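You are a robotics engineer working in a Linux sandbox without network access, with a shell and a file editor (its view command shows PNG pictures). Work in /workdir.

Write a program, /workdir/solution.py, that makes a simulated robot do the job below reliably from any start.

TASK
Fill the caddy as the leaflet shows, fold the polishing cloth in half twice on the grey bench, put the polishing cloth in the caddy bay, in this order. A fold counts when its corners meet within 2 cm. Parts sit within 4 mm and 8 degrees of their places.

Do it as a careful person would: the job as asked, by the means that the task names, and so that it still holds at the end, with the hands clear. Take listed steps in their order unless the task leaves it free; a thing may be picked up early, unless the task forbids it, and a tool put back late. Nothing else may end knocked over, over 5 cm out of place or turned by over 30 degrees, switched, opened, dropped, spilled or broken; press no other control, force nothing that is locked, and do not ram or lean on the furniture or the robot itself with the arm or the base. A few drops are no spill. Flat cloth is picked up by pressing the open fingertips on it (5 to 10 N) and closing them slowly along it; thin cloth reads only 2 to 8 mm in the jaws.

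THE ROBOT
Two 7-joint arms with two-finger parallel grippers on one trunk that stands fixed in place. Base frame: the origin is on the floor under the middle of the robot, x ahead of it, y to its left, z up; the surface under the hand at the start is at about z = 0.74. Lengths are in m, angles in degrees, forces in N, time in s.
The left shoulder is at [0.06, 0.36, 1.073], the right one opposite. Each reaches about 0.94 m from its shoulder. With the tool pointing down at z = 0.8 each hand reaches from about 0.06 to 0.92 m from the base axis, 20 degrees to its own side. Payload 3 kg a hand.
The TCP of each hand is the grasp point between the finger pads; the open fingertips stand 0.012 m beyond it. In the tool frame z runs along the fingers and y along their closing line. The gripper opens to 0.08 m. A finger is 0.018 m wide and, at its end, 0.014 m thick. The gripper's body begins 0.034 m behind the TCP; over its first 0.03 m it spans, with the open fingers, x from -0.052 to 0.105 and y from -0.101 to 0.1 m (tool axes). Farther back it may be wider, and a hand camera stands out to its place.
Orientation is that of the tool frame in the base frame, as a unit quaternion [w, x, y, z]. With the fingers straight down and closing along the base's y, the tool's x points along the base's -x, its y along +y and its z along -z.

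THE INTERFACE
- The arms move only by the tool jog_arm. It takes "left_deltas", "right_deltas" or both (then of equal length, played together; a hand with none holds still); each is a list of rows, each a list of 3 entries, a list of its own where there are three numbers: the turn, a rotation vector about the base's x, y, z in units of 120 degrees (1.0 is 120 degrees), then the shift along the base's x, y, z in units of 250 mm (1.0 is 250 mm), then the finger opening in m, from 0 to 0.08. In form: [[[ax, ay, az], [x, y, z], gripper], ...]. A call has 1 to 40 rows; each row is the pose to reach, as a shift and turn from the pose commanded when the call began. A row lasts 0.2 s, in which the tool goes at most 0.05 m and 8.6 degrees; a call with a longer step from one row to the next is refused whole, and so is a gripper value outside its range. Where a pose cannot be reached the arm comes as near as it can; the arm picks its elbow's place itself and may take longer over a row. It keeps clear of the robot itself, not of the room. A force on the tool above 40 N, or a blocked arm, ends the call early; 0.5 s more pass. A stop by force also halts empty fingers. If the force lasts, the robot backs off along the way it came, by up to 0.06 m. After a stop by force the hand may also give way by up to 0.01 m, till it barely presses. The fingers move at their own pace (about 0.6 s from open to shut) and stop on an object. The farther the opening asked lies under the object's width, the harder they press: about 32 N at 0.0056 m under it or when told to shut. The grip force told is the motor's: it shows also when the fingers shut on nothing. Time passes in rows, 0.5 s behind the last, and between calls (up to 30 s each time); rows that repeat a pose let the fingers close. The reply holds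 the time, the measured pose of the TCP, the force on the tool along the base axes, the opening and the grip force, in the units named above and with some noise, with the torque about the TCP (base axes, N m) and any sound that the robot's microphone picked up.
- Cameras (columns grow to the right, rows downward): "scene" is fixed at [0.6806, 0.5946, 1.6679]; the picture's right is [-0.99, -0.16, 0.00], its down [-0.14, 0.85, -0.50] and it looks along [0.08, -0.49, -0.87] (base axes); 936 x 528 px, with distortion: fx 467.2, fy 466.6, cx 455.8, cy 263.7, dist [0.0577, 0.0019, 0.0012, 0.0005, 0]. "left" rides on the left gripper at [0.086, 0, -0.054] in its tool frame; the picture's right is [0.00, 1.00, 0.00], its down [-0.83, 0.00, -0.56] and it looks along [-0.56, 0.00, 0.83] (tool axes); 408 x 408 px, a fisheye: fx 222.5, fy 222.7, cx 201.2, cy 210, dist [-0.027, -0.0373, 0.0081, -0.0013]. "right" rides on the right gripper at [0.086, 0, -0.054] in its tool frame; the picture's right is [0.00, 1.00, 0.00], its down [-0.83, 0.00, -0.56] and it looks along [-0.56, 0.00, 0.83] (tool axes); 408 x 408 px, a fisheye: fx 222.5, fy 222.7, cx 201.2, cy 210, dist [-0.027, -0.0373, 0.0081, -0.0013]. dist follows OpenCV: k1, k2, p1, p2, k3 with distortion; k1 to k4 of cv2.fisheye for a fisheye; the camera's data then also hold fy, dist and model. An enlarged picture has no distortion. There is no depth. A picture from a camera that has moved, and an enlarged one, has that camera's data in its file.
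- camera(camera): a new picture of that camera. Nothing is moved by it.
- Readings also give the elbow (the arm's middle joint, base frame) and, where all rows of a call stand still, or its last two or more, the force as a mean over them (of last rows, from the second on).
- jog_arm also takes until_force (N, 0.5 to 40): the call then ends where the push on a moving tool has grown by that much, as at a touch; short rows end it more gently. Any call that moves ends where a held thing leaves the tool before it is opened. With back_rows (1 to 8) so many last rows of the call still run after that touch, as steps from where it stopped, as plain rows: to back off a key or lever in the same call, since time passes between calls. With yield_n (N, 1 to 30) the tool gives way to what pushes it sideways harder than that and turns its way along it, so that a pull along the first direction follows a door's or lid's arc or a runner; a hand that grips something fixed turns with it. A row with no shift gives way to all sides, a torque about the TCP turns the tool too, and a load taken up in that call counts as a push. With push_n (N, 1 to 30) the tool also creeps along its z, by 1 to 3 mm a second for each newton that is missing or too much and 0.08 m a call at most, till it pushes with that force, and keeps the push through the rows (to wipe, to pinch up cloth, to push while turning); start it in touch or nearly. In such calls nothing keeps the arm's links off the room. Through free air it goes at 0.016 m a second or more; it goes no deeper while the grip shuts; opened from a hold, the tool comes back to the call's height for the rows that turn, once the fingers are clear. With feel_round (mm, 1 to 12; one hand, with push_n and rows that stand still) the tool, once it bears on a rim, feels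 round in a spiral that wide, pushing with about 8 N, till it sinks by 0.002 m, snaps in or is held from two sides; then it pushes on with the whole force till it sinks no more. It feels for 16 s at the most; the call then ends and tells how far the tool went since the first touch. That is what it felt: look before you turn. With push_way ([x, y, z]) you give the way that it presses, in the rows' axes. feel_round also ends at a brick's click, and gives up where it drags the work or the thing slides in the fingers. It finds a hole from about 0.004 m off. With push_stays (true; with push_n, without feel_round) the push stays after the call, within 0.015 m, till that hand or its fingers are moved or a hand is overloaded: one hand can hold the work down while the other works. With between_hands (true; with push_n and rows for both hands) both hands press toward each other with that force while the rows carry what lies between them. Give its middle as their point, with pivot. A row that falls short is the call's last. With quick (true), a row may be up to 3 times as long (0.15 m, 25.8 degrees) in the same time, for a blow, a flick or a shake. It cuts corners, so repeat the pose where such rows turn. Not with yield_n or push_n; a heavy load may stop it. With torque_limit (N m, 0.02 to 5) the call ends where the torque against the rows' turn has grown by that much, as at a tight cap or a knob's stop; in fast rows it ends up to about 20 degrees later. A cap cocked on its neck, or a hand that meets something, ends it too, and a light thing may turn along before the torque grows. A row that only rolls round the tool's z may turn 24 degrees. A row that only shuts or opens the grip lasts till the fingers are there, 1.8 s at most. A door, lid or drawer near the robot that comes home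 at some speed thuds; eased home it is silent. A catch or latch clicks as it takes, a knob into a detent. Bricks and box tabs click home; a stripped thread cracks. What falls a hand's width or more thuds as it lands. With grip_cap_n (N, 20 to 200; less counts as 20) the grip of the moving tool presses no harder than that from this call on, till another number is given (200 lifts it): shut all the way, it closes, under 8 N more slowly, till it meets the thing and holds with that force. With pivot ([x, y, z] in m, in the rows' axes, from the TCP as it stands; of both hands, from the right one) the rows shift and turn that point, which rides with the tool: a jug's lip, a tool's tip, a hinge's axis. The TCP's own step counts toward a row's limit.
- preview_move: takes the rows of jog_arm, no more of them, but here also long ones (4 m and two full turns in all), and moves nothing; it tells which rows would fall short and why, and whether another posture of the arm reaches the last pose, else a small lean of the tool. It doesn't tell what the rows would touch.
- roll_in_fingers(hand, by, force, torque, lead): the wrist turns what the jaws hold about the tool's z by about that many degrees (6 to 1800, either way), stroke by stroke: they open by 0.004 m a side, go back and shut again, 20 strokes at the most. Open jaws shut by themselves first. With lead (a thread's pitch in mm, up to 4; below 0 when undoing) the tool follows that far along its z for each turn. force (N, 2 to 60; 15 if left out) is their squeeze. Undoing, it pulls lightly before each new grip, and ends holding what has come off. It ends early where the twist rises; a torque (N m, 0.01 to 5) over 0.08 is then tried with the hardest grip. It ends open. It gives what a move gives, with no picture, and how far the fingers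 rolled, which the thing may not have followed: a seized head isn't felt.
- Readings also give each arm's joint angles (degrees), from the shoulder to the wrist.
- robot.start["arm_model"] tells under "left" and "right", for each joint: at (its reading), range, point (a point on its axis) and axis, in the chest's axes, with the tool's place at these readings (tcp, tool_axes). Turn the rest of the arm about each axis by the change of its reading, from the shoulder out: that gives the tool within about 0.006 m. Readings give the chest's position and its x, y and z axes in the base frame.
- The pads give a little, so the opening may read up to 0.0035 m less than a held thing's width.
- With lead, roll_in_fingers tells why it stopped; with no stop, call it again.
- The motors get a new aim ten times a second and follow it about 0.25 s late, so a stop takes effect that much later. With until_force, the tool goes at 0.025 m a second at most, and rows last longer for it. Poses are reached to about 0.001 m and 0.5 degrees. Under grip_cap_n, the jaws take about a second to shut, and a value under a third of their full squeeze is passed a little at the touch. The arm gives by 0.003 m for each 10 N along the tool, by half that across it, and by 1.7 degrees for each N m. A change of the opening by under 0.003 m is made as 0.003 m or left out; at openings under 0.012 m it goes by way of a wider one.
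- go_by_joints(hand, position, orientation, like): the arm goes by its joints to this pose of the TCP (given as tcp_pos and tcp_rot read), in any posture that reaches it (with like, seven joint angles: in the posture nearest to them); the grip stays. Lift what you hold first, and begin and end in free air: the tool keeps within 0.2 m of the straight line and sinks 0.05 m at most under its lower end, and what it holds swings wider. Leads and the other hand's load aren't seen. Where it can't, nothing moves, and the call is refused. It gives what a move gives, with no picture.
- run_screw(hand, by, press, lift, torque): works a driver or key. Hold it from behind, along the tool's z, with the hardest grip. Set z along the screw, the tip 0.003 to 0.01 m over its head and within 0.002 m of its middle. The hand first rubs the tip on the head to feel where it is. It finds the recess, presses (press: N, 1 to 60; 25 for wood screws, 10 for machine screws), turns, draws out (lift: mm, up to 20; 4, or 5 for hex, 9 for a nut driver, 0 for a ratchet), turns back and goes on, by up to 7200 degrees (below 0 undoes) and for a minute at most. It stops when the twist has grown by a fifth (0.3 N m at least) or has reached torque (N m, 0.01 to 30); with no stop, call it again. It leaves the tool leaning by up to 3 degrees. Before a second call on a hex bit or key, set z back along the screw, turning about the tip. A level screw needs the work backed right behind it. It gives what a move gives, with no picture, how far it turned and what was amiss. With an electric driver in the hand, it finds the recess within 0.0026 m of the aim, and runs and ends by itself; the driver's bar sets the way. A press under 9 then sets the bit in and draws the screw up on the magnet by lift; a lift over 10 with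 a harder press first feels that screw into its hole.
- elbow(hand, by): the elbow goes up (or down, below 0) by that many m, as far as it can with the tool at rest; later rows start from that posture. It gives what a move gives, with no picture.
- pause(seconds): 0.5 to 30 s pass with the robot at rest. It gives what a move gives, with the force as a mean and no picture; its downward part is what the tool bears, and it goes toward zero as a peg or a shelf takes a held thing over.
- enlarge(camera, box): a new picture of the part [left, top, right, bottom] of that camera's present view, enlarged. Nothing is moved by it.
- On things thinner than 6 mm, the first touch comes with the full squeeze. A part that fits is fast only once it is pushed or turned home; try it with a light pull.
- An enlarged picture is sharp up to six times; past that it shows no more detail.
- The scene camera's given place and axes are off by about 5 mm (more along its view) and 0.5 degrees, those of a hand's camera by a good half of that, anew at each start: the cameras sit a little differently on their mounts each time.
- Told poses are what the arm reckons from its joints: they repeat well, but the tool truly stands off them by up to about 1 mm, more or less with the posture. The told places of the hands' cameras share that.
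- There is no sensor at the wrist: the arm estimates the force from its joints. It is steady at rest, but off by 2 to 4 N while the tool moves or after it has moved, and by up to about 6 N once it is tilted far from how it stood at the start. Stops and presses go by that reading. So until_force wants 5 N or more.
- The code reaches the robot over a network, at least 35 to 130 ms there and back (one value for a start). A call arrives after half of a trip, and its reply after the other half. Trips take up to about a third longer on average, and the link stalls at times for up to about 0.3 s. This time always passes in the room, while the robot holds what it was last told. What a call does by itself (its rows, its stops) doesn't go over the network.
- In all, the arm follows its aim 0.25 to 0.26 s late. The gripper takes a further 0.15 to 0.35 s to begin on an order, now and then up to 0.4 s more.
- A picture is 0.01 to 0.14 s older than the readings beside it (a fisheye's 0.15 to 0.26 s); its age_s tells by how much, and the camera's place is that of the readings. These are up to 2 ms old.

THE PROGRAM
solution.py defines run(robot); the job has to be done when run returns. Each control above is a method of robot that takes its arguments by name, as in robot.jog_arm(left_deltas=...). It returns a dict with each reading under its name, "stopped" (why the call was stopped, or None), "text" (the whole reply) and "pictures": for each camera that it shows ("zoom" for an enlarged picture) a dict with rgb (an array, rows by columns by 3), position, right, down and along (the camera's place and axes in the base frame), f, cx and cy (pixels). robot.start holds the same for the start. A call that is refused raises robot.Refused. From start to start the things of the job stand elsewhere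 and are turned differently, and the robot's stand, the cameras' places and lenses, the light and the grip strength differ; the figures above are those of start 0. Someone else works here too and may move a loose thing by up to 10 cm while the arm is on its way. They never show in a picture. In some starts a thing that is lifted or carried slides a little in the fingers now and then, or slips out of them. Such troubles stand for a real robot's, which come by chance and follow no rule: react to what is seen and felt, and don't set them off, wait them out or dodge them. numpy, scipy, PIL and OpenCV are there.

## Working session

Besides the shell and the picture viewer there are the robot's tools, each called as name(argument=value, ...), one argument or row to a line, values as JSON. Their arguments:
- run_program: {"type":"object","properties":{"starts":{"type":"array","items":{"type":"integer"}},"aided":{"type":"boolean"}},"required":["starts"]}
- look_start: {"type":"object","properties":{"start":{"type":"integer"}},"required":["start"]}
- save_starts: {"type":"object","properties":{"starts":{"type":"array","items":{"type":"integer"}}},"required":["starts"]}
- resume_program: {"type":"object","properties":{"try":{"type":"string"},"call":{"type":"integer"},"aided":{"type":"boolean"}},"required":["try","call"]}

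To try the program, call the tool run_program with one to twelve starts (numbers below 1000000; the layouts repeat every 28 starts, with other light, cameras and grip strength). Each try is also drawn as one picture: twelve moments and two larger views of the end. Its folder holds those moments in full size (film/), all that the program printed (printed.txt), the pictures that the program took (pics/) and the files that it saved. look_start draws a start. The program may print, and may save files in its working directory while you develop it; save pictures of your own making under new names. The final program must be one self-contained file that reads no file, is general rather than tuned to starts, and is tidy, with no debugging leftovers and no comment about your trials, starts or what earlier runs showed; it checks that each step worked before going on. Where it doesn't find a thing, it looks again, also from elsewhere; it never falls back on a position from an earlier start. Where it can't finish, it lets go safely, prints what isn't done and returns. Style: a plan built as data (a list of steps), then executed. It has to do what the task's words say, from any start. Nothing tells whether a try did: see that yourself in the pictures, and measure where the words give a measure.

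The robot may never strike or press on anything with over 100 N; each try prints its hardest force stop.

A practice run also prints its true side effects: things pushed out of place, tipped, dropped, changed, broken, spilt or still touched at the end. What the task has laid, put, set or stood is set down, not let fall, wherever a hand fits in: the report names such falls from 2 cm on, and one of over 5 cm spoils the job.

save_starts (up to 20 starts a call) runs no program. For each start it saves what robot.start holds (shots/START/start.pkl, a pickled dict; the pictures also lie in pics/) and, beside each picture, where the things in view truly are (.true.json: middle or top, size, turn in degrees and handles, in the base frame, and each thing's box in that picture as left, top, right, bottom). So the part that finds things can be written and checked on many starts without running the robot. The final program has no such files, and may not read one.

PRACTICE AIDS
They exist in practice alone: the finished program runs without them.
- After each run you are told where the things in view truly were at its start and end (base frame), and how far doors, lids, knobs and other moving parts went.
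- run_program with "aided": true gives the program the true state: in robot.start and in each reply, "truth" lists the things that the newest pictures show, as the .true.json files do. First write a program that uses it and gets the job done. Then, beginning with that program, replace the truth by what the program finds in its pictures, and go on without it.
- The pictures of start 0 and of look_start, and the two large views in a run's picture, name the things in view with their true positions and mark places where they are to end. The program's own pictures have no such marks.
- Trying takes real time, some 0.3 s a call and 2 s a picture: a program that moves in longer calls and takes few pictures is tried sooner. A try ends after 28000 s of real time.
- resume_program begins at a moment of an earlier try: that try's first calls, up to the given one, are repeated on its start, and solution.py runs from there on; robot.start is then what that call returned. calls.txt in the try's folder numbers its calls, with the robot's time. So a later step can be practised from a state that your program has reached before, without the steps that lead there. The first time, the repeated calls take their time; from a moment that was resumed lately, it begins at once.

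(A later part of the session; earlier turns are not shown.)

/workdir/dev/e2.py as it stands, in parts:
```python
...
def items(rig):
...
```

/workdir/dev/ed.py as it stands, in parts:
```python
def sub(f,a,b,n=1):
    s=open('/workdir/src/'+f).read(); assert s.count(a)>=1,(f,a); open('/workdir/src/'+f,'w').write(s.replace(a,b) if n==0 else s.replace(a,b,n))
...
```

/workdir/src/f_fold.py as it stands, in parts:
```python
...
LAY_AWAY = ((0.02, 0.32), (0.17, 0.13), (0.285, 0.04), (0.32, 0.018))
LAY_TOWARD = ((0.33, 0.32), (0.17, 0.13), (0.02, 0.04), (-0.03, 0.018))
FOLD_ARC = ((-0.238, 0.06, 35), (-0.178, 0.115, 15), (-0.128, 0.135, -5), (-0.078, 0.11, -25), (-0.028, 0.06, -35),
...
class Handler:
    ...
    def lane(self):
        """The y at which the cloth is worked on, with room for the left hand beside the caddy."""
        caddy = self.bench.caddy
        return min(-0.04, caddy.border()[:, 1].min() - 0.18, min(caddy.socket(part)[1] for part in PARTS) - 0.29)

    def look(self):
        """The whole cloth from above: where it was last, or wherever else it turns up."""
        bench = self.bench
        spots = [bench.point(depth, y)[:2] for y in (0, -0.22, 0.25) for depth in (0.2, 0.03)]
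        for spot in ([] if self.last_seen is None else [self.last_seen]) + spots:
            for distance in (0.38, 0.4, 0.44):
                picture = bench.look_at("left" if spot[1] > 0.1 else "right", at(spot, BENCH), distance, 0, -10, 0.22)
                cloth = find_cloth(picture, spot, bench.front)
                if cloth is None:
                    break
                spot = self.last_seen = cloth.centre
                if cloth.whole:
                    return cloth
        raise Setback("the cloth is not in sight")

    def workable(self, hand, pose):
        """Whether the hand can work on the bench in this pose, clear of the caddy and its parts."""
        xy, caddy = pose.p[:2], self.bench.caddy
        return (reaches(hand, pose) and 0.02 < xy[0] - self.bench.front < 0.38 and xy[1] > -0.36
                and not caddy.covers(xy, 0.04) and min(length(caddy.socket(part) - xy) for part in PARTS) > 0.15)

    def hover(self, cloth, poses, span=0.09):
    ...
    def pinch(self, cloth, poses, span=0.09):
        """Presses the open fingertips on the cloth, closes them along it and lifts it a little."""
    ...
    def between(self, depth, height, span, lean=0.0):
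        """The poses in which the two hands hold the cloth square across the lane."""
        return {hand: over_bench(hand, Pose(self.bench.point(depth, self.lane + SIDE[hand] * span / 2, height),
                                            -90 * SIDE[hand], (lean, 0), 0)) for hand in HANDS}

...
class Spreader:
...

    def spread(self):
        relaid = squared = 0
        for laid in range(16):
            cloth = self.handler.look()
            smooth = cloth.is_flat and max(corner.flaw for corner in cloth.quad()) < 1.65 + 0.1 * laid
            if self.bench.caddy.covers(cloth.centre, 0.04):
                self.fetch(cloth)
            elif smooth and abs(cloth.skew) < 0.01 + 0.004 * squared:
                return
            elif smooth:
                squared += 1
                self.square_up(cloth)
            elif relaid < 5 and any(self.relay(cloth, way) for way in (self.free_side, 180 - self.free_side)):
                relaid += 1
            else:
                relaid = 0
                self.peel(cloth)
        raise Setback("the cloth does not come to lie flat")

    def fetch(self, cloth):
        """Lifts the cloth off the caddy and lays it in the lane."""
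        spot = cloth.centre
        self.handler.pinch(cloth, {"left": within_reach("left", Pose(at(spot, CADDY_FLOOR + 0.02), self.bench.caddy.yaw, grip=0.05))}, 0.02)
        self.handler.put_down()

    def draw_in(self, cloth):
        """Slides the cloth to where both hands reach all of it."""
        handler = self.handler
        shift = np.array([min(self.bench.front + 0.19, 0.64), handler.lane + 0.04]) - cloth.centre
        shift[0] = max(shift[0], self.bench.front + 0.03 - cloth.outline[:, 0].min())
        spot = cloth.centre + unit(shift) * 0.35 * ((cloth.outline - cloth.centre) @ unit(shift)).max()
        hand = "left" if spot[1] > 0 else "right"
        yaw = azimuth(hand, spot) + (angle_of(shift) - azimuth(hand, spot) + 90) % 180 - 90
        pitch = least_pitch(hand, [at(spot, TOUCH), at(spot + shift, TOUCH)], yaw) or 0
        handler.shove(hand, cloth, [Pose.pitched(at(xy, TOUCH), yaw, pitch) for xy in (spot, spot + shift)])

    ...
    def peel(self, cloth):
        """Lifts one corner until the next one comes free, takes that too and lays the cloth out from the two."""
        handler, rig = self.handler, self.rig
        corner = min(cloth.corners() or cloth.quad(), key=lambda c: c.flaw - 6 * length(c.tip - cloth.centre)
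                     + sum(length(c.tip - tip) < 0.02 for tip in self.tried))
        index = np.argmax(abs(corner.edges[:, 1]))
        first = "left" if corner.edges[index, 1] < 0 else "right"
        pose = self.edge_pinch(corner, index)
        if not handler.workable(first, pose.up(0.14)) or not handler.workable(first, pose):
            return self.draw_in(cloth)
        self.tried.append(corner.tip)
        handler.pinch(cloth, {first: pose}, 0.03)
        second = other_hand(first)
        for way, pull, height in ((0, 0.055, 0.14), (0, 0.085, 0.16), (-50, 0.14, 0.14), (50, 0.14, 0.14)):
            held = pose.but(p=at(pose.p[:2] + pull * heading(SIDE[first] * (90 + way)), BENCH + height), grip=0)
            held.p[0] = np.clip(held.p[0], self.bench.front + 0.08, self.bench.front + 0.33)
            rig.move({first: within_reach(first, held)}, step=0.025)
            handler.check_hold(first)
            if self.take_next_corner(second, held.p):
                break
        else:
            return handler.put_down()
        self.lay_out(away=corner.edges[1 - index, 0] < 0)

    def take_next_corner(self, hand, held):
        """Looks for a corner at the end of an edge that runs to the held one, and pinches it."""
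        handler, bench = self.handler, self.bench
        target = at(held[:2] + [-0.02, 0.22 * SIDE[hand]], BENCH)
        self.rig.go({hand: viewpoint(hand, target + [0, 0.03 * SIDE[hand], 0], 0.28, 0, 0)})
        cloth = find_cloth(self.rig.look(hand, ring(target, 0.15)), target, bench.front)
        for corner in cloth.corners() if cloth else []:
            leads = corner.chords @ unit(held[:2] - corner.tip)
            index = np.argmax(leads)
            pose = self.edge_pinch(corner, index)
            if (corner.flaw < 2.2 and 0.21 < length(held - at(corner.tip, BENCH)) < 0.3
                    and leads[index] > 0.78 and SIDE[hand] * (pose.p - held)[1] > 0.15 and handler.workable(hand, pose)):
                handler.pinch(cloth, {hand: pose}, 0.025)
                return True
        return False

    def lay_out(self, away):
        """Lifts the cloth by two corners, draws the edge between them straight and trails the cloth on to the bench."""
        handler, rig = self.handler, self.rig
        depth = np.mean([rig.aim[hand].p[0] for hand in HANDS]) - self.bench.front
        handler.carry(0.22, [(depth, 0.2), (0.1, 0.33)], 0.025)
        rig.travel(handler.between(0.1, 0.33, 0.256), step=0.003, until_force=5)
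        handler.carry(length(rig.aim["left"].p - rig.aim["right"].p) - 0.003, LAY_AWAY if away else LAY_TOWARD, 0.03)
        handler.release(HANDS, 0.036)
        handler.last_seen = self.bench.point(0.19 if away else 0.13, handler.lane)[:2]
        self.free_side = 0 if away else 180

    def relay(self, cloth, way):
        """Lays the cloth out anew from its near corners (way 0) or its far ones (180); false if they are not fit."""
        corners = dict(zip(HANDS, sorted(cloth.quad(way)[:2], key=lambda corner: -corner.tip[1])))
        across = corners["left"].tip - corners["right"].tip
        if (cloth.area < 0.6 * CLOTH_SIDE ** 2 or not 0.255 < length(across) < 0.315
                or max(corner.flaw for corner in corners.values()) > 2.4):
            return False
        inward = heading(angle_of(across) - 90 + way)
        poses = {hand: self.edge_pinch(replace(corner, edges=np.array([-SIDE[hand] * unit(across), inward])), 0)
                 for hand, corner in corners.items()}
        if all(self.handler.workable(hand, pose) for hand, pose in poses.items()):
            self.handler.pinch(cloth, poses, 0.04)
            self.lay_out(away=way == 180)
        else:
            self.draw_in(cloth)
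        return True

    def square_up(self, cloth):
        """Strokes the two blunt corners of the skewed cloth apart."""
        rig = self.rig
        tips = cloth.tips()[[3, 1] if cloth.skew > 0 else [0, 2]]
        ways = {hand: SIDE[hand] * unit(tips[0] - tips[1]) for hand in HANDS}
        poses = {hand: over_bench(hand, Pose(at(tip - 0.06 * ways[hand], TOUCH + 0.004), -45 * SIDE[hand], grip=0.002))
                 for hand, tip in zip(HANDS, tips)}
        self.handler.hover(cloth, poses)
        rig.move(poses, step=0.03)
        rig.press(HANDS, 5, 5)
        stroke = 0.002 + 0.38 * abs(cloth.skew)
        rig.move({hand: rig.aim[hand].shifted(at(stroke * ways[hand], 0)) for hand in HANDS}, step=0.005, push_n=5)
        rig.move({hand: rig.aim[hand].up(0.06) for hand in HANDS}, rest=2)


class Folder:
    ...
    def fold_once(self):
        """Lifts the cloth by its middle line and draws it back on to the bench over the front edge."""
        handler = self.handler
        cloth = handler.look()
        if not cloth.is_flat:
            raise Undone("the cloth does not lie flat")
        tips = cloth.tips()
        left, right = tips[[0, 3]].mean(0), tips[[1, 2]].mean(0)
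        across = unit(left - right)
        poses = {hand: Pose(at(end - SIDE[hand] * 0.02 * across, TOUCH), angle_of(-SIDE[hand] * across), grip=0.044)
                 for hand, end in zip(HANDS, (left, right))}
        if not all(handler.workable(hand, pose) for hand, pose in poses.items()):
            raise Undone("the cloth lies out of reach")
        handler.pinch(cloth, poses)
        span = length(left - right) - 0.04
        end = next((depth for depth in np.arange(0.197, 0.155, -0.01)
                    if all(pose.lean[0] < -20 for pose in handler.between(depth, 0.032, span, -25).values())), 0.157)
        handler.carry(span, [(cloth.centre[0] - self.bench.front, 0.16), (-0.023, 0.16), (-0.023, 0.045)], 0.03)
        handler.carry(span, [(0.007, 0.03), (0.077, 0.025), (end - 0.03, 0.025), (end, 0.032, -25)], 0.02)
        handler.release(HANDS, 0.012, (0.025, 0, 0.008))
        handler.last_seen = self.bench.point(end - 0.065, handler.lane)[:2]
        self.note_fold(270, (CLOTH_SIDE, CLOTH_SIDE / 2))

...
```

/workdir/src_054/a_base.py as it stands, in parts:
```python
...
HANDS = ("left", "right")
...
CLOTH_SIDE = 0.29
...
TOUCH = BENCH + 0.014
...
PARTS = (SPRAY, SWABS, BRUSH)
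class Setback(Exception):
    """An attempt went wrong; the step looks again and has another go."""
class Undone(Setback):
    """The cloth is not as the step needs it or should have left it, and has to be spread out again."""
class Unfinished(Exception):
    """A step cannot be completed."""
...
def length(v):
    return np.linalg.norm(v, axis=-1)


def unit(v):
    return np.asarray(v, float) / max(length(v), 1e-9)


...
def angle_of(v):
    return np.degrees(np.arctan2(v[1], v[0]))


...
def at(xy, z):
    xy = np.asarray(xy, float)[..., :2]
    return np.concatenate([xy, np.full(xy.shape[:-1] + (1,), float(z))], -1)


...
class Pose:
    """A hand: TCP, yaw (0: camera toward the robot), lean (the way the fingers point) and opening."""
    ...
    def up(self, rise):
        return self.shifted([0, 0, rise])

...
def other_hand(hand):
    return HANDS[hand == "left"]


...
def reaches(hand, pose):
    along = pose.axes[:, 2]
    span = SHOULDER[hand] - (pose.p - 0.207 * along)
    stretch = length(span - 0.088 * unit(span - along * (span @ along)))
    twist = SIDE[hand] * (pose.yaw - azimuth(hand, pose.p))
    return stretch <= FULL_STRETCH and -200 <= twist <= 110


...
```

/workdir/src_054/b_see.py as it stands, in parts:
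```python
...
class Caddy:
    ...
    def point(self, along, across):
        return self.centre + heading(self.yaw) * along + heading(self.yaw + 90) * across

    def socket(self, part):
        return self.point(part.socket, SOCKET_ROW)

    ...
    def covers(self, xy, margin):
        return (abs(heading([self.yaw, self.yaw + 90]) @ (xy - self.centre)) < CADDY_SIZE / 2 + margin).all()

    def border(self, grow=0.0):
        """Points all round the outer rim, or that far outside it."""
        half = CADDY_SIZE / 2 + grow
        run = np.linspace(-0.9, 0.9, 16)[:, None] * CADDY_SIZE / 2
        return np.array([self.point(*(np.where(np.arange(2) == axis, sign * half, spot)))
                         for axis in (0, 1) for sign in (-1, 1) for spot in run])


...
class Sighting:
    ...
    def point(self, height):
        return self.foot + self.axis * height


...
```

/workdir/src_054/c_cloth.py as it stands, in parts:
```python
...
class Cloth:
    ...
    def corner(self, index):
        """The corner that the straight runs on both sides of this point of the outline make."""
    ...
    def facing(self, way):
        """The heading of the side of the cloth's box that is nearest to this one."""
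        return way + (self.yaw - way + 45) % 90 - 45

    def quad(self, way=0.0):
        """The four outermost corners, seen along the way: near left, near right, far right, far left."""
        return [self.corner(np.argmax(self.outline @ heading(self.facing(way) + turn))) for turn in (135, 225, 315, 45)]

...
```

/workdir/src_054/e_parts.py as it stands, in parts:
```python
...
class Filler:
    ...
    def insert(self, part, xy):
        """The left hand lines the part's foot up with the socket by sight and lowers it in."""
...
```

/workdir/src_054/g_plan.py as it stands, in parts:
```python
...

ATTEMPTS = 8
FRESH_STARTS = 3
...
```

```bash
cd /workdir; cp -r src src_055; python3 - <<'E'
import sys; sys.path.insert(0,'dev')
from ed import *
F='f_fold.py'
sub(F,"LAY_TOWARD = ((0.33, 0.32), (0.17, 0.13), (0.02, 0.04), (-0.03, 0.018))","LAY_TOWARD = ((0.36, 0.32), (0.2, 0.13), (0.07, 0.04), (0.03, 0.018))")
sub(F,"caddy.border()[:, 1].min() - 0.18,","caddy.border()[:, 1].min() - 0.195,")
sub(F,"""                if cloth.whole:
                    return cloth
""","""                if cloth.whole and spot[0] < bench.front - 0.04:
                    raise Unfinished("the cloth has fallen off the bench")
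                if cloth.whole:
                    return cloth
""")
sub(F,"""    def workable(self, hand, pose):
        \"\"\"Whether the hand can work on the bench in this pose, clear of the caddy and its parts.\"\"\"
        xy, caddy = pose.p[:2], self.bench.caddy
        return (reaches(hand, pose) and 0.02 < xy[0] - self.bench.front < 0.38 and xy[1] > -0.36
                and not caddy.covers(xy, 0.04) and min(length(caddy.socket(part) - xy) for part in PARTS) > 0.15)
""","""    def workable(self, poses):
        \"\"\"Whether the hands can work on the bench in these poses, clear of the caddy and its parts.\"\"\"
        caddy = self.bench.caddy
        return all(reaches(hand, pose) and 0.02 < pose.p[0] - self.bench.front < 0.38 and pose.p[1] > -0.36
                   and not caddy.covers(pose.p[:2], 0.04)
                   and min(length(caddy.socket(part) - pose.p[:2]) for part in PARTS) > 0.15
                   for hand, pose in poses.items())

    @staticmethod
    def middle_line(cloth):
        \"\"\"The poses that pinch up the flat cloth at the middle of its left and its right side.\"\"\"
        tips = cloth.tips()
        ends = {"left": tips[[0, 3]].mean(0), "right": tips[[1, 2]].mean(0)}
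        inward = {hand: unit(ends[other_hand(hand)] - ends[hand]) for hand in HANDS}
        return {hand: Pose(at(ends[hand] + 0.02 * inward[hand], TOUCH), angle_of(inward[hand]), grip=0.044)
                for hand in HANDS}
""")
sub(F,"if not handler.workable(first, pose.up(0.14)) or not handler.workable(first, pose):","if not all(handler.workable({first: pose.up(rise)}) for rise in (0, 0.14)):")
sub(F,"handler.workable(hand, pose)):\n                handler.pinch(cloth, {hand: pose}, 0.025)","handler.workable({hand: pose})):\n                handler.pinch(cloth, {hand: pose}, 0.025)")
sub(F,"if all(self.handler.workable(hand, pose) for hand, pose in poses.items()):","if self.handler.workable(poses):")
between(F,"        tips = cloth.tips()\n        left, right = tips[[0, 3]].mean(0), tips[[1, 2]].mean(0)","        end = next(","""        poses = handler.middle_line(cloth)
        if not cloth.is_flat or not handler.workable(poses):
            raise Undone("the cloth does not lie flat within reach")
        handler.pinch(cloth, poses)
        span = length(poses["left"].p - poses["right"].p)
""")
sub(F,"""        if not cloth.is_flat:
            raise Undone("the cloth does not lie flat")
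""","")
between(F,"    def spread(self):","    def fetch(",'''    def spread(self):
        handler = self.handler
        relaid = squared = 0
        for laid in range(16):
            cloth = handler.look()
            ready = (cloth.is_flat and max(corner.flaw for corner in cloth.quad()) < 1.65 + 0.1 * laid
                     and abs(cloth.facing(0)) < 20 and handler.workable(handler.middle_line(cloth)))
            if self.bench.caddy.covers(cloth.centre, 0.04):
                self.fetch(cloth)
            elif ready and abs(cloth.skew) < 0.01 + 0.004 * squared:
                return
            elif ready:
                squared += 1
                self.square_up(cloth)
            elif relaid < 5 and any(self.relay(cloth, way) for way in (self.free_side, 180 - self.free_side)):
                relaid += 1
            else:
                relaid = 0
                self.peel(cloth)
        raise Setback("the cloth does not come to lie flat")

''')
sub(F,"""        shift = np.array([min(self.bench.front + 0.19, 0.64), handler.lane + 0.04]) - cloth.centre
""","""        heaped = cloth.area < 0.6 * CLOTH_SIDE ** 2
        shift = np.array([min(self.bench.front + 0.19, 0.64), handler.lane + 0.04 * heaped]) - cloth.centre
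""")
sub(F,"self.bench.point(0.19 if away else 0.13, handler.lane)[:2]","self.bench.point(0.19, handler.lane)[:2]")
sub('g_plan.py',"ATTEMPTS = 8","ATTEMPTS = 10")
E
grep -n "def fold_once" -A18 src/f_fold.py; dev/mk.sh dev/dbg.py dev/t5.py; grep -n "_trace" dev/dbg.py
```

```text
345:    def fold_once(self):
346-        """Lifts the cloth by its middle line and draws it back on to the bench over the front edge."""
347-        handler = self.handler
348-        cloth = handler.look()
349-        poses = handler.middle_line(cloth)
350-        if not cloth.is_flat or not handler.workable(poses):
351-            raise Undone("the cloth does not lie flat within reach")
352-        handler.pinch(cloth, poses)
353-        span = length(poses["left"].p - poses["right"].p)
354-        end = next((depth for depth in np.arange(0.197, 0.155, -0.01)
355-                    if all(pose.lean[0] < -20 for pose in handler.between(depth, 0.032, span, -25).values())), 0.157)
356-        handler.carry(span, [(cloth.centre[0] - self.bench.front, 0.16), (-0.023, 0.16), (-0.023, 0.045)], 0.03)
357-        handler.carry(span, [(0.007, 0.03), (0.077, 0.025), (end - 0.03, 0.025), (end, 0.032, -25)], 0.02)
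358-        handler.release(HANDS, 0.012, (0.025, 0, 0.008))
359-        handler.last_seen = self.bench.point(end - 0.065, handler.lane)[:2]
360-        self.note_fold(270, (CLOTH_SIDE, CLOTH_SIDE / 2))
361-
362-    def hang_over(self, by_corner, y):
363-        """Turns and slides the cloth till the side to be taken, or its left corner, hangs over the front edge."""
68:def _trace(cls,*names):
103:_trace(Spreader,"spread","peel","draw_in","relay","square_up","fetch","take_next_corner","lay_out")
104:_trace(Folder,"fold_once","fold_again","crease","stow","smooth","settle"); _trace(Handler,"scoop","put_down"); _trace(Filler,"seat","draw_caddy","insert","stand_up")
```

run_program(
  starts=[196,197,211,214,216,217,218,219,220,221,222,223],
  aided=true,
)

```text
start 196: the program ran to its end; ended at 541 s after 327 calls; force stops 0; side effects: none; picture: runs/056_start196/film.png
truly, at the start (base frame, m): care caddy middle [0.741, 0.37, 0.752], turned -88.0 degrees; pocket spray middle [0.738, -0.225, 0.789], turned -90.0 degrees; swab tube middle [0.83, -0.212, 0.776], turned -110.0 degrees; dusting brush middle [0.634, -0.246, 0.781], turned -89.0 degrees; polishing cloth middle [0.741, 0.036, 0.755], its own corners [[0.773, 0.102, 0.746], [0.71, 0.059, 0.741], [0.699, -0.083, 0.741], [0.845, 0.063, 0.741]], 25% lying open; grey bench top [0.938, 0.125, 0.74], turned -90.0 degrees; caddy bay top [0.713, 0.369, 0.744], turned -88.0 degrees
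truly, at the end (base frame, m): care caddy middle [0.741, 0.37, 0.752], turned -88.0 degrees; pocket spray middle [0.836, 0.439, 0.793], turned -29.0 degrees; swab tube middle [0.839, 0.369, 0.78], turned -54.0 degrees; dusting brush middle [0.841, 0.305, 0.785], turned -48.0 degrees; polishing cloth middle [0.714, 0.366, 0.748], its own corners [[0.639, 0.297, 0.747], [0.645, 0.299, 0.749], [0.647, 0.299, 0.751], [0.644, 0.299, 0.746]], 26% lying open; grey bench top [0.938, 0.125, 0.74], turned -90.0 degrees; caddy bay top [0.713, 0.369, 0.744], turned -88.0 degrees
The job is done.
es [7, 3, 6, 5] diag 9,3 fold1 5 worst 9 calls 326

start 197: the program ran to its end; ended at 555 s after 328 calls; force stops 0; side effects: none; picture: runs/056_start197/film.png
truly, at the start (base frame, m): care caddy middle [0.838, 0.248, 0.752], turned 18.0 degrees; pocket spray middle [0.688, -0.275, 0.789], turned -90.0 degrees; swab tube middle [0.797, -0.27, 0.776], turned -88.0 degrees; dusting brush middle [0.593, -0.246, 0.781], turned -83.0 degrees; polishing cloth middle [0.691, -0.014, 0.755], its own corners [[0.723, 0.052, 0.746], [0.66, 0.008, 0.741], [0.649, -0.133, 0.741], [0.795, 0.013, 0.741]], 25% lying open; grey bench top [0.888, 0.075, 0.74], turned -90.0 degrees; caddy bay top [0.847, 0.221, 0.744], turned 18.0 degrees
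truly, at the end (base frame, m): care caddy middle [0.838, 0.248, 0.752], turned 18.0 degrees; pocket spray middle [0.744, 0.32, 0.793], turned -36.0 degrees; swab tube middle [0.811, 0.342, 0.78], turned -45.0 degrees; dusting brush middle [0.871, 0.362, 0.785], turned -50.0 degrees; polishing cloth middle [0.842, 0.218, 0.748], its own corners [[0.793, 0.13, 0.747], [0.797, 0.133, 0.749], [0.798, 0.132, 0.75], [0.798, 0.134, 0.745]], 26% lying open; grey bench top [0.888, 0.075, 0.74], turned -90.0 degrees; caddy bay top [0.847, 0.221, 0.744], turned 18.0 degrees
The job is done.
es [5, 2, 5, 7] diag 6,4 fold1 5 worst 7 calls 327

start 211: the program ran to its end; ended at 618 s after 367 calls; force stops 0; side effects: none; picture: runs/056_start211/film.png
truly, at the start (base frame, m): care caddy middle [0.854, 0.251, 0.752], turned -9.0 degrees; pocket spray middle [0.738, -0.225, 0.789], turned -90.0 degrees; swab tube middle [0.831, -0.225, 0.776], turned -90.0 degrees; dusting brush middle [0.627, -0.216, 0.781], turned -68.0 degrees; polishing cloth middle [0.739, 0.04, 0.754], its own corners [[0.771, 0.109, 0.741], [0.704, 0.051, 0.741], [0.688, -0.073, 0.741], [0.853, 0.072, 0.741]], 28% lying open; grey bench top [0.938, 0.125, 0.74], turned -90.0 degrees; caddy bay top [0.85, 0.223, 0.744], turned -9.0 degrees
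truly, at the end (base frame, m): care caddy middle [0.813, 0.25, 0.752], turned -10.0 degrees; pocket spray middle [0.765, 0.358, 0.793], turned -37.0 degrees; swab tube middle [0.835, 0.345, 0.78], turned -6.0 degrees; dusting brush middle [0.896, 0.335, 0.785], turned 5.0 degrees; polishing cloth middle [0.806, 0.223, 0.749], its own corners [[0.72, 0.17, 0.748], [0.73, 0.167, 0.748], [0.729, 0.167, 0.75], [0.728, 0.168, 0.745]], 26% lying open; grey bench top [0.938, 0.125, 0.74], turned -90.0 degrees; caddy bay top [0.808, 0.223, 0.744], turned -10.0 degrees
The job is done.
[10, 2, 5, 9] diag 10,4 fold1 9 worst 10 calls 366

start 214: the program ran to its end; ended at 553 s after 325 calls; force stops 0; side effects: none; picture: runs/056_start214/film.png
truly, at the start (base frame, m): care caddy middle [0.69, 0.423, 0.752], turned -89.0 degrees; pocket spray middle [0.688, -0.225, 0.789], turned -90.0 degrees; swab tube middle [0.796, -0.206, 0.776], turned -109.0 degrees; dusting brush middle [0.603, -0.226, 0.781], turned -97.0 degrees; polishing cloth middle [0.691, 0.036, 0.755], its own corners [[0.723, 0.102, 0.746], [0.66, 0.059, 0.741], [0.649, -0.083, 0.741], [0.795, 0.063, 0.741]], 25% lying open; grey bench top [0.888, 0.125, 0.74], turned -90.0 degrees; caddy bay top [0.662, 0.423, 0.744], turned -89.0 degrees
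truly, at the end (base frame, m): care caddy middle [0.69, 0.423, 0.752], turned -89.0 degrees; pocket spray middle [0.786, 0.491, 0.793], turned -23.0 degrees; swab tube middle [0.788, 0.421, 0.78], turned -45.0 degrees; dusting brush middle [0.789, 0.357, 0.785], turned -49.0 degrees; polishing cloth middle [0.659, 0.419, 0.748], its own corners [[0.583, 0.353, 0.747], [0.59, 0.353, 0.749], [0.589, 0.354, 0.75], [0.589, 0.355, 0.745]], 26% lying open; grey bench top [0.888, 0.125, 0.74], turned -90.0 degrees; caddy bay top [0.662, 0.423, 0.744], turned -89.0 degrees
The job is done.
es [7, 2, 5, 7] diag 7,5 fold1 7 worst 7 calls 324

start 216: the program ran to its end; ended at 537 s after 311 calls; force stops 0; side effects: none; picture: runs/056_start216/film.png
truly, at the start (base frame, m): care caddy middle [0.639, 0.388, 0.752], turned -90.0 degrees; pocket spray middle [0.638, -0.225, 0.789], turned -90.0 degrees; swab tube middle [0.721, -0.203, 0.776], turned -64.0 degrees; dusting brush middle [0.533, -0.23, 0.781], turned -108.0 degrees; polishing cloth middle [0.641, 0.036, 0.755], its own corners [[0.673, 0.102, 0.746], [0.61, 0.059, 0.741], [0.599, -0.083, 0.741], [0.745, 0.063, 0.741]], 25% lying open; grey bench top [0.838, 0.125, 0.74], turned -90.0 degrees; caddy bay top [0.611, 0.388, 0.744], turned -90.0 degrees
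truly, at the end (base frame, m): care caddy middle [0.639, 0.388, 0.752], turned -90.0 degrees; pocket spray middle [0.736, 0.455, 0.793], turned -18.0 degrees; swab tube middle [0.736, 0.384, 0.78], turned 2.0 degrees; dusting brush middle [0.736, 0.321, 0.785], turned -59.0 degrees; polishing cloth middle [0.607, 0.385, 0.748], its own corners [[0.532, 0.32, 0.747], [0.534, 0.321, 0.748], [0.536, 0.321, 0.75], [0.536, 0.325, 0.745]], 26% lying open; grey bench top [0.838, 0.125, 0.74], turned -90.0 degrees; caddy bay top [0.611, 0.388, 0.744], turned -90.0 degrees
The job is done.
es [2, 3, 6, 7] diag 5,5 fold1 6 worst 7 calls 310

start 217: the program ran to its end; ended at 582 s after 339 calls; force stops 0; side effects: none; picture: runs/056_start217/film.png
truly, at the start (base frame, m): care caddy middle [0.584, 0.366, 0.752], turned -90.0 degrees; pocket spray middle [0.588, -0.275, 0.789], turned -90.0 degrees; swab tube middle [0.702, -0.274, 0.776], turned -81.0 degrees; dusting brush middle [0.469, -0.256, 0.781], turned -69.0 degrees; polishing cloth middle [0.591, -0.014, 0.755], its own corners [[0.623, 0.052, 0.746], [0.56, 0.008, 0.741], [0.549, -0.133, 0.741], [0.695, 0.013, 0.741]], 25% lying open; grey bench top [0.788, 0.075, 0.74], turned -90.0 degrees; caddy bay top [0.556, 0.366, 0.744], turned -90.0 degrees
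truly, at the end (base frame, m): care caddy middle [0.584, 0.366, 0.752], turned -90.0 degrees; pocket spray middle [0.681, 0.431, 0.793], turned -4.0 degrees; swab tube middle [0.681, 0.362, 0.78], turned 8.0 degrees; dusting brush middle [0.681, 0.298, 0.785], turned -15.0 degrees; polishing cloth middle [0.553, 0.364, 0.748], its own corners [[0.476, 0.297, 0.747], [0.484, 0.299, 0.748], [0.485, 0.297, 0.75], [0.483, 0.3, 0.745]], 27% lying open; grey bench top [0.788, 0.075, 0.74], turned -90.0 degrees; caddy bay top [0.556, 0.366, 0.744], turned -90.0 degrees
Trouble (stand the pocket spray in its socket): stopped in row 3 (right hand): the held thing left the tool; the commanded pose is now the measured one
Trouble (stand the pocket spray in its socket): stopped in row 3 (right hand): the held thing left the tool; the commanded pose is now the measured one
Trouble (stand the pocket spray in its socket): stopped in row 3 (left hand): the held thing left the tool; the commanded pose is now the measured one
The job is done.
es [8, 3, 6, 8] diag 9,3 fold1 8 worst 9 calls 338

start 218: the program ran to its end; ended at 513 s after 311 calls; force stops 0; side effects: none; picture: runs/056_start218/film.png
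truly, at the start (base frame, m): care caddy middle [0.601, 0.253, 0.752], turned 5.0 degrees; pocket spray middle [0.488, -0.275, 0.789], turned -90.0 degrees; swab tube middle [0.578, -0.275, 0.776], turned -90.0 degrees; dusting brush middle [0.4, -0.246, 0.781], turned -101.0 degrees; polishing cloth middle [0.491, -0.014, 0.755], its own corners [[0.523, 0.052, 0.746], [0.46, 0.009, 0.741], [0.449, -0.133, 0.741], [0.595, 0.013, 0.741]], 25% lying open; grey bench top [0.688, 0.075, 0.74], turned -90.0 degrees; caddy bay top [0.603, 0.225, 0.744], turned 5.0 degrees; care caddy leaflet middle [0.893, 0.155, 0.873], turned -81.0 degrees
truly, at the end (base frame, m): care caddy middle [0.601, 0.253, 0.752], turned 5.0 degrees; pocket spray middle [0.525, 0.344, 0.793], turned -2.0 degrees; swab tube middle [0.595, 0.35, 0.78], turned -1.0 degrees; dusting brush middle [0.659, 0.356, 0.785], turned -12.0 degrees; polishing cloth middle [0.594, 0.225, 0.748], its own corners [[0.534, 0.147, 0.747], [0.535, 0.149, 0.749], [0.537, 0.148, 0.752], [0.538, 0.148, 0.745]], 26% lying open; grey bench top [0.688, 0.075, 0.74], turned -90.0 degrees; caddy bay top [0.603, 0.225, 0.744], turned 5.0 degrees; care caddy leaflet middle [0.893, 0.155, 0.873], turned -81.0 degrees
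The job is done.
es [3, 4, 7, 5] diag 6,5 fold1 5 worst 7 calls 310

start 219: the program ran to its end; ended at 513 s after 286 calls; force stops 0; side effects: none; picture: runs/056_start219/film.png
truly, at the start (base frame, m): care caddy middle [0.688, 0.395, 0.752], turned -90.0 degrees; pocket spray middle [0.688, -0.225, 0.789], turned -90.0 degrees; swab tube middle [0.775, -0.208, 0.776], turned -85.0 degrees; dusting brush middle [0.602, -0.247, 0.781], turned -95.0 degrees; polishing cloth middle [0.691, 0.036, 0.755], its own corners [[0.723, 0.102, 0.746], [0.66, 0.058, 0.741], [0.649, -0.083, 0.741], [0.795, 0.063, 0.741]], 25% lying open; grey bench top [0.888, 0.125, 0.74], turned -90.0 degrees; caddy bay top [0.66, 0.395, 0.744], turned -90.0 degrees
truly, at the end (base frame, m): care caddy middle [0.688, 0.395, 0.752], turned -90.0 degrees; pocket spray middle [0.785, 0.461, 0.793], turned -23.0 degrees; swab tube middle [0.746, 0.276, 0.75], turned 75.0 degrees; dusting brush middle [0.602, -0.247, 0.781], turned -95.0 degrees; polishing cloth middle [0.691, 0.036, 0.754], its own corners [[0.723, 0.101, 0.743], [0.66, 0.058, 0.741], [0.649, -0.083, 0.741], [0.797, 0.063, 0.741]], 25% lying open; grey bench top [0.888, 0.125, 0.74], turned -90.0 degrees; caddy bay top [0.66, 0.395, 0.744], turned -90.0 degrees
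Trouble (stand the swab tube in its socket): stopped in row 4 (left hand): the held thing left the tool; the commanded pose is now the measured one
Trouble (stand the swab tube in its socket): stopped in row 7 (left hand): the held thing left the tool; the commanded pose is now the measured one
Trouble (stand the swab tube in its socket): the fingers met something above the swab tube
Trouble (stand the swab tube in its socket): the fingers met something above the swab tube
Trouble (stand the swab tube in its socket): the fingers met something above the swab tube
Trouble (stand the swab tube in its socket): the fingers met something above the swab tube
Trouble (stand the swab tube in its socket): the fingers met something above the swab tube
Trouble (stand the swab tube in its socket): the fingers met something above the swab tube
Trouble (stand the swab tube in its socket): the fingers met something above the swab tube
Trouble (stand the swab tube in its socket): the fingers met something above the swab tube
Not done: stand the swab tube in its socket
Not done: stand the dusting brush in its socket
Not done: spread the cloth out
Not done: fold the cloth in half
Not done: fold the cloth in half again
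Not done: press the fold flat
Not done: lay the cloth in the bay
Not done: see that the cloth lies within the bay
Not done: press its corners flat
08, 83] diag 198,137 fold1 141 worst 208 calls 285

start 220: the program ran to its end; ended at 632 s after 368 calls; force stops 0; side effects: none; picture: runs/056_start220/film.png
truly, at the start (base frame, m): care caddy middle [0.688, 0.395, 0.752], turned -90.0 degrees; pocket spray middle [0.688, -0.225, 0.789], turned -90.0 degrees; swab tube middle [0.769, -0.208, 0.776], turned -86.0 degrees; dusting brush middle [0.596, -0.234, 0.781], turned -68.0 degrees; polishing cloth middle [0.691, 0.036, 0.755], its own corners [[0.723, 0.102, 0.746], [0.66, 0.059, 0.741], [0.649, -0.083, 0.741], [0.795, 0.063, 0.741]], 25% lying open; grey bench top [0.888, 0.125, 0.74], turned -90.0 degrees; caddy bay top [0.66, 0.395, 0.744], turned -90.0 degrees
truly, at the end (base frame, m): care caddy middle [0.688, 0.395, 0.752], turned -90.0 degrees; pocket spray middle [0.785, 0.461, 0.793], turned -22.0 degrees; swab tube middle [0.785, 0.391, 0.78], turned 56.0 degrees; dusting brush middle [0.785, 0.327, 0.785], turned -22.0 degrees; polishing cloth middle [0.659, 0.394, 0.748], its own corners [[0.583, 0.33, 0.747], [0.584, 0.328, 0.747], [0.592, 0.325, 0.75], [0.584, 0.335, 0.745]], 27% lying open; grey bench top [0.888, 0.125, 0.74], turned -90.0 degrees; caddy bay top [0.66, 0.395, 0.744], turned -90.0 degrees
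Trouble (stand the swab tube in its socket): stopped in row 9 (left hand): the held thing left the tool; the commanded pose is now the measured one
The job is done.
[2, 9, 14, 5] diag 11,7 fold1 9 worst 14 calls 367

start 221: the program ran to its end; ended at 673 s after 391 calls; force stops 0; side effects: none; picture: runs/056_start221/film.png
truly, at the start (base frame, m): care caddy middle [0.636, 0.357, 0.752], turned -90.0 degrees; pocket spray middle [0.638, -0.225, 0.789], turned -90.0 degrees; swab tube middle [0.731, -0.207, 0.776], turned -96.0 degrees; dusting brush middle [0.543, -0.22, 0.781], turned -95.0 degrees; polishing cloth middle [0.641, 0.036, 0.755], its own corners [[0.673, 0.102, 0.746], [0.61, 0.059, 0.741], [0.599, -0.083, 0.741], [0.745, 0.063, 0.741]], 25% lying open; grey bench top [0.838, 0.125, 0.74], turned -90.0 degrees; caddy bay top [0.608, 0.357, 0.744], turned -90.0 degrees
truly, at the end (base frame, m): care caddy middle [0.636, 0.357, 0.752], turned -90.0 degrees; pocket spray middle [0.732, 0.423, 0.793], turned -20.0 degrees; swab tube middle [0.733, 0.353, 0.78], turned -91.0 degrees; dusting brush middle [0.733, 0.29, 0.785], turned -59.0 degrees; polishing cloth middle [0.606, 0.355, 0.748], its own corners [[0.531, 0.292, 0.747], [0.527, 0.291, 0.748], [0.531, 0.289, 0.749], [0.535, 0.299, 0.745]], 26% lying open; grey bench top [0.838, 0.125, 0.74], turned -90.0 degrees; caddy bay top [0.608, 0.357, 0.744], turned -90.0 degrees
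Trouble (stand the swab tube in its socket): stopped in row 10 (left hand): the held thing left the tool; the commanded pose is now the measured one
Trouble (stand the swab tube in its socket): stopped in row 6 (left hand): the held thing left the tool; the commanded pose is now the measured one
The job is done.
[4, 5, 11, 8] diag 4,12 fold1 8 worst 12 calls 390

start 222: the program ran to its end; ended at 515 s after 313 calls; force stops 0; side effects: none; picture: runs/056_start222/film.png
truly, at the start (base frame, m): care caddy middle [0.638, 0.345, 0.752], turned -90.0 degrees; pocket spray middle [0.638, -0.275, 0.789], turned -90.0 degrees; swab tube middle [0.73, -0.265, 0.776], turned -104.0 degrees; dusting brush middle [0.539, -0.273, 0.781], turned -85.0 degrees; polishing cloth middle [0.641, -0.014, 0.755], its own corners [[0.673, 0.052, 0.746], [0.61, 0.008, 0.741], [0.599, -0.133, 0.741], [0.745, 0.013, 0.741]], 25% lying open; grey bench top [0.838, 0.075, 0.74], turned -90.0 degrees; caddy bay top [0.61, 0.345, 0.744], turned -90.0 degrees
truly, at the end (base frame, m): care caddy middle [0.638, 0.345, 0.752], turned -90.0 degrees; pocket spray middle [0.735, 0.412, 0.793], turned -18.0 degrees; swab tube middle [0.735, 0.34, 0.78], turned -36.0 degrees; dusting brush middle [0.735, 0.276, 0.785], turned -36.0 degrees; polishing cloth middle [0.608, 0.342, 0.748], its own corners [[0.532, 0.274, 0.747], [0.539, 0.277, 0.749], [0.541, 0.277, 0.75], [0.539, 0.277, 0.745]], 26% lying open; grey bench top [0.838, 0.075, 0.74], turned -90.0 degrees; caddy bay top [0.61, 0.345, 0.744], turned -90.0 degrees
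The job is done.

start 223: the program ran to its end; ended at 537 s after 323 calls; force stops 0; side effects: none; picture: runs/056_start223/film.png
truly, at the start (base frame, m): care caddy middle [0.588, 0.345, 0.752], turned -90.0 degrees; pocket spray middle [0.588, -0.275, 0.789], turned -90.0 degrees; swab tube middle [0.69, -0.26, 0.776], turned -64.0 degrees; dusting brush middle [0.481, -0.265, 0.781], turned -94.0 degrees; polishing cloth middle [0.591, -0.014, 0.755], its own corners [[0.623, 0.052, 0.746], [0.56, 0.009, 0.741], [0.549, -0.133, 0.741], [0.695, 0.013, 0.741]], 25% lying open; grey bench top [0.788, 0.075, 0.74], turned -90.0 degrees; caddy bay top [0.56, 0.345, 0.744], turned -90.0 degrees
truly, at the end (base frame, m): care caddy middle [0.588, 0.345, 0.752], turned -90.0 degrees; pocket spray middle [0.685, 0.411, 0.793], turned -7.0 degrees; swab tube middle [0.685, 0.341, 0.78], turned 9.0 degrees; dusting brush middle [0.685, 0.277, 0.785], turned -32.0 degrees; polishing cloth middle [0.56, 0.34, 0.748], its own corners [[0.481, 0.276, 0.748], [0.49, 0.277, 0.749], [0.489, 0.279, 0.754], [0.487, 0.277, 0.746]], 27% lying open; grey bench top [0.788, 0.075, 0.74], turned -90.0 degrees; caddy bay top [0.56, 0.345, 0.744], turned -90.0 degrees
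The job is done.
```

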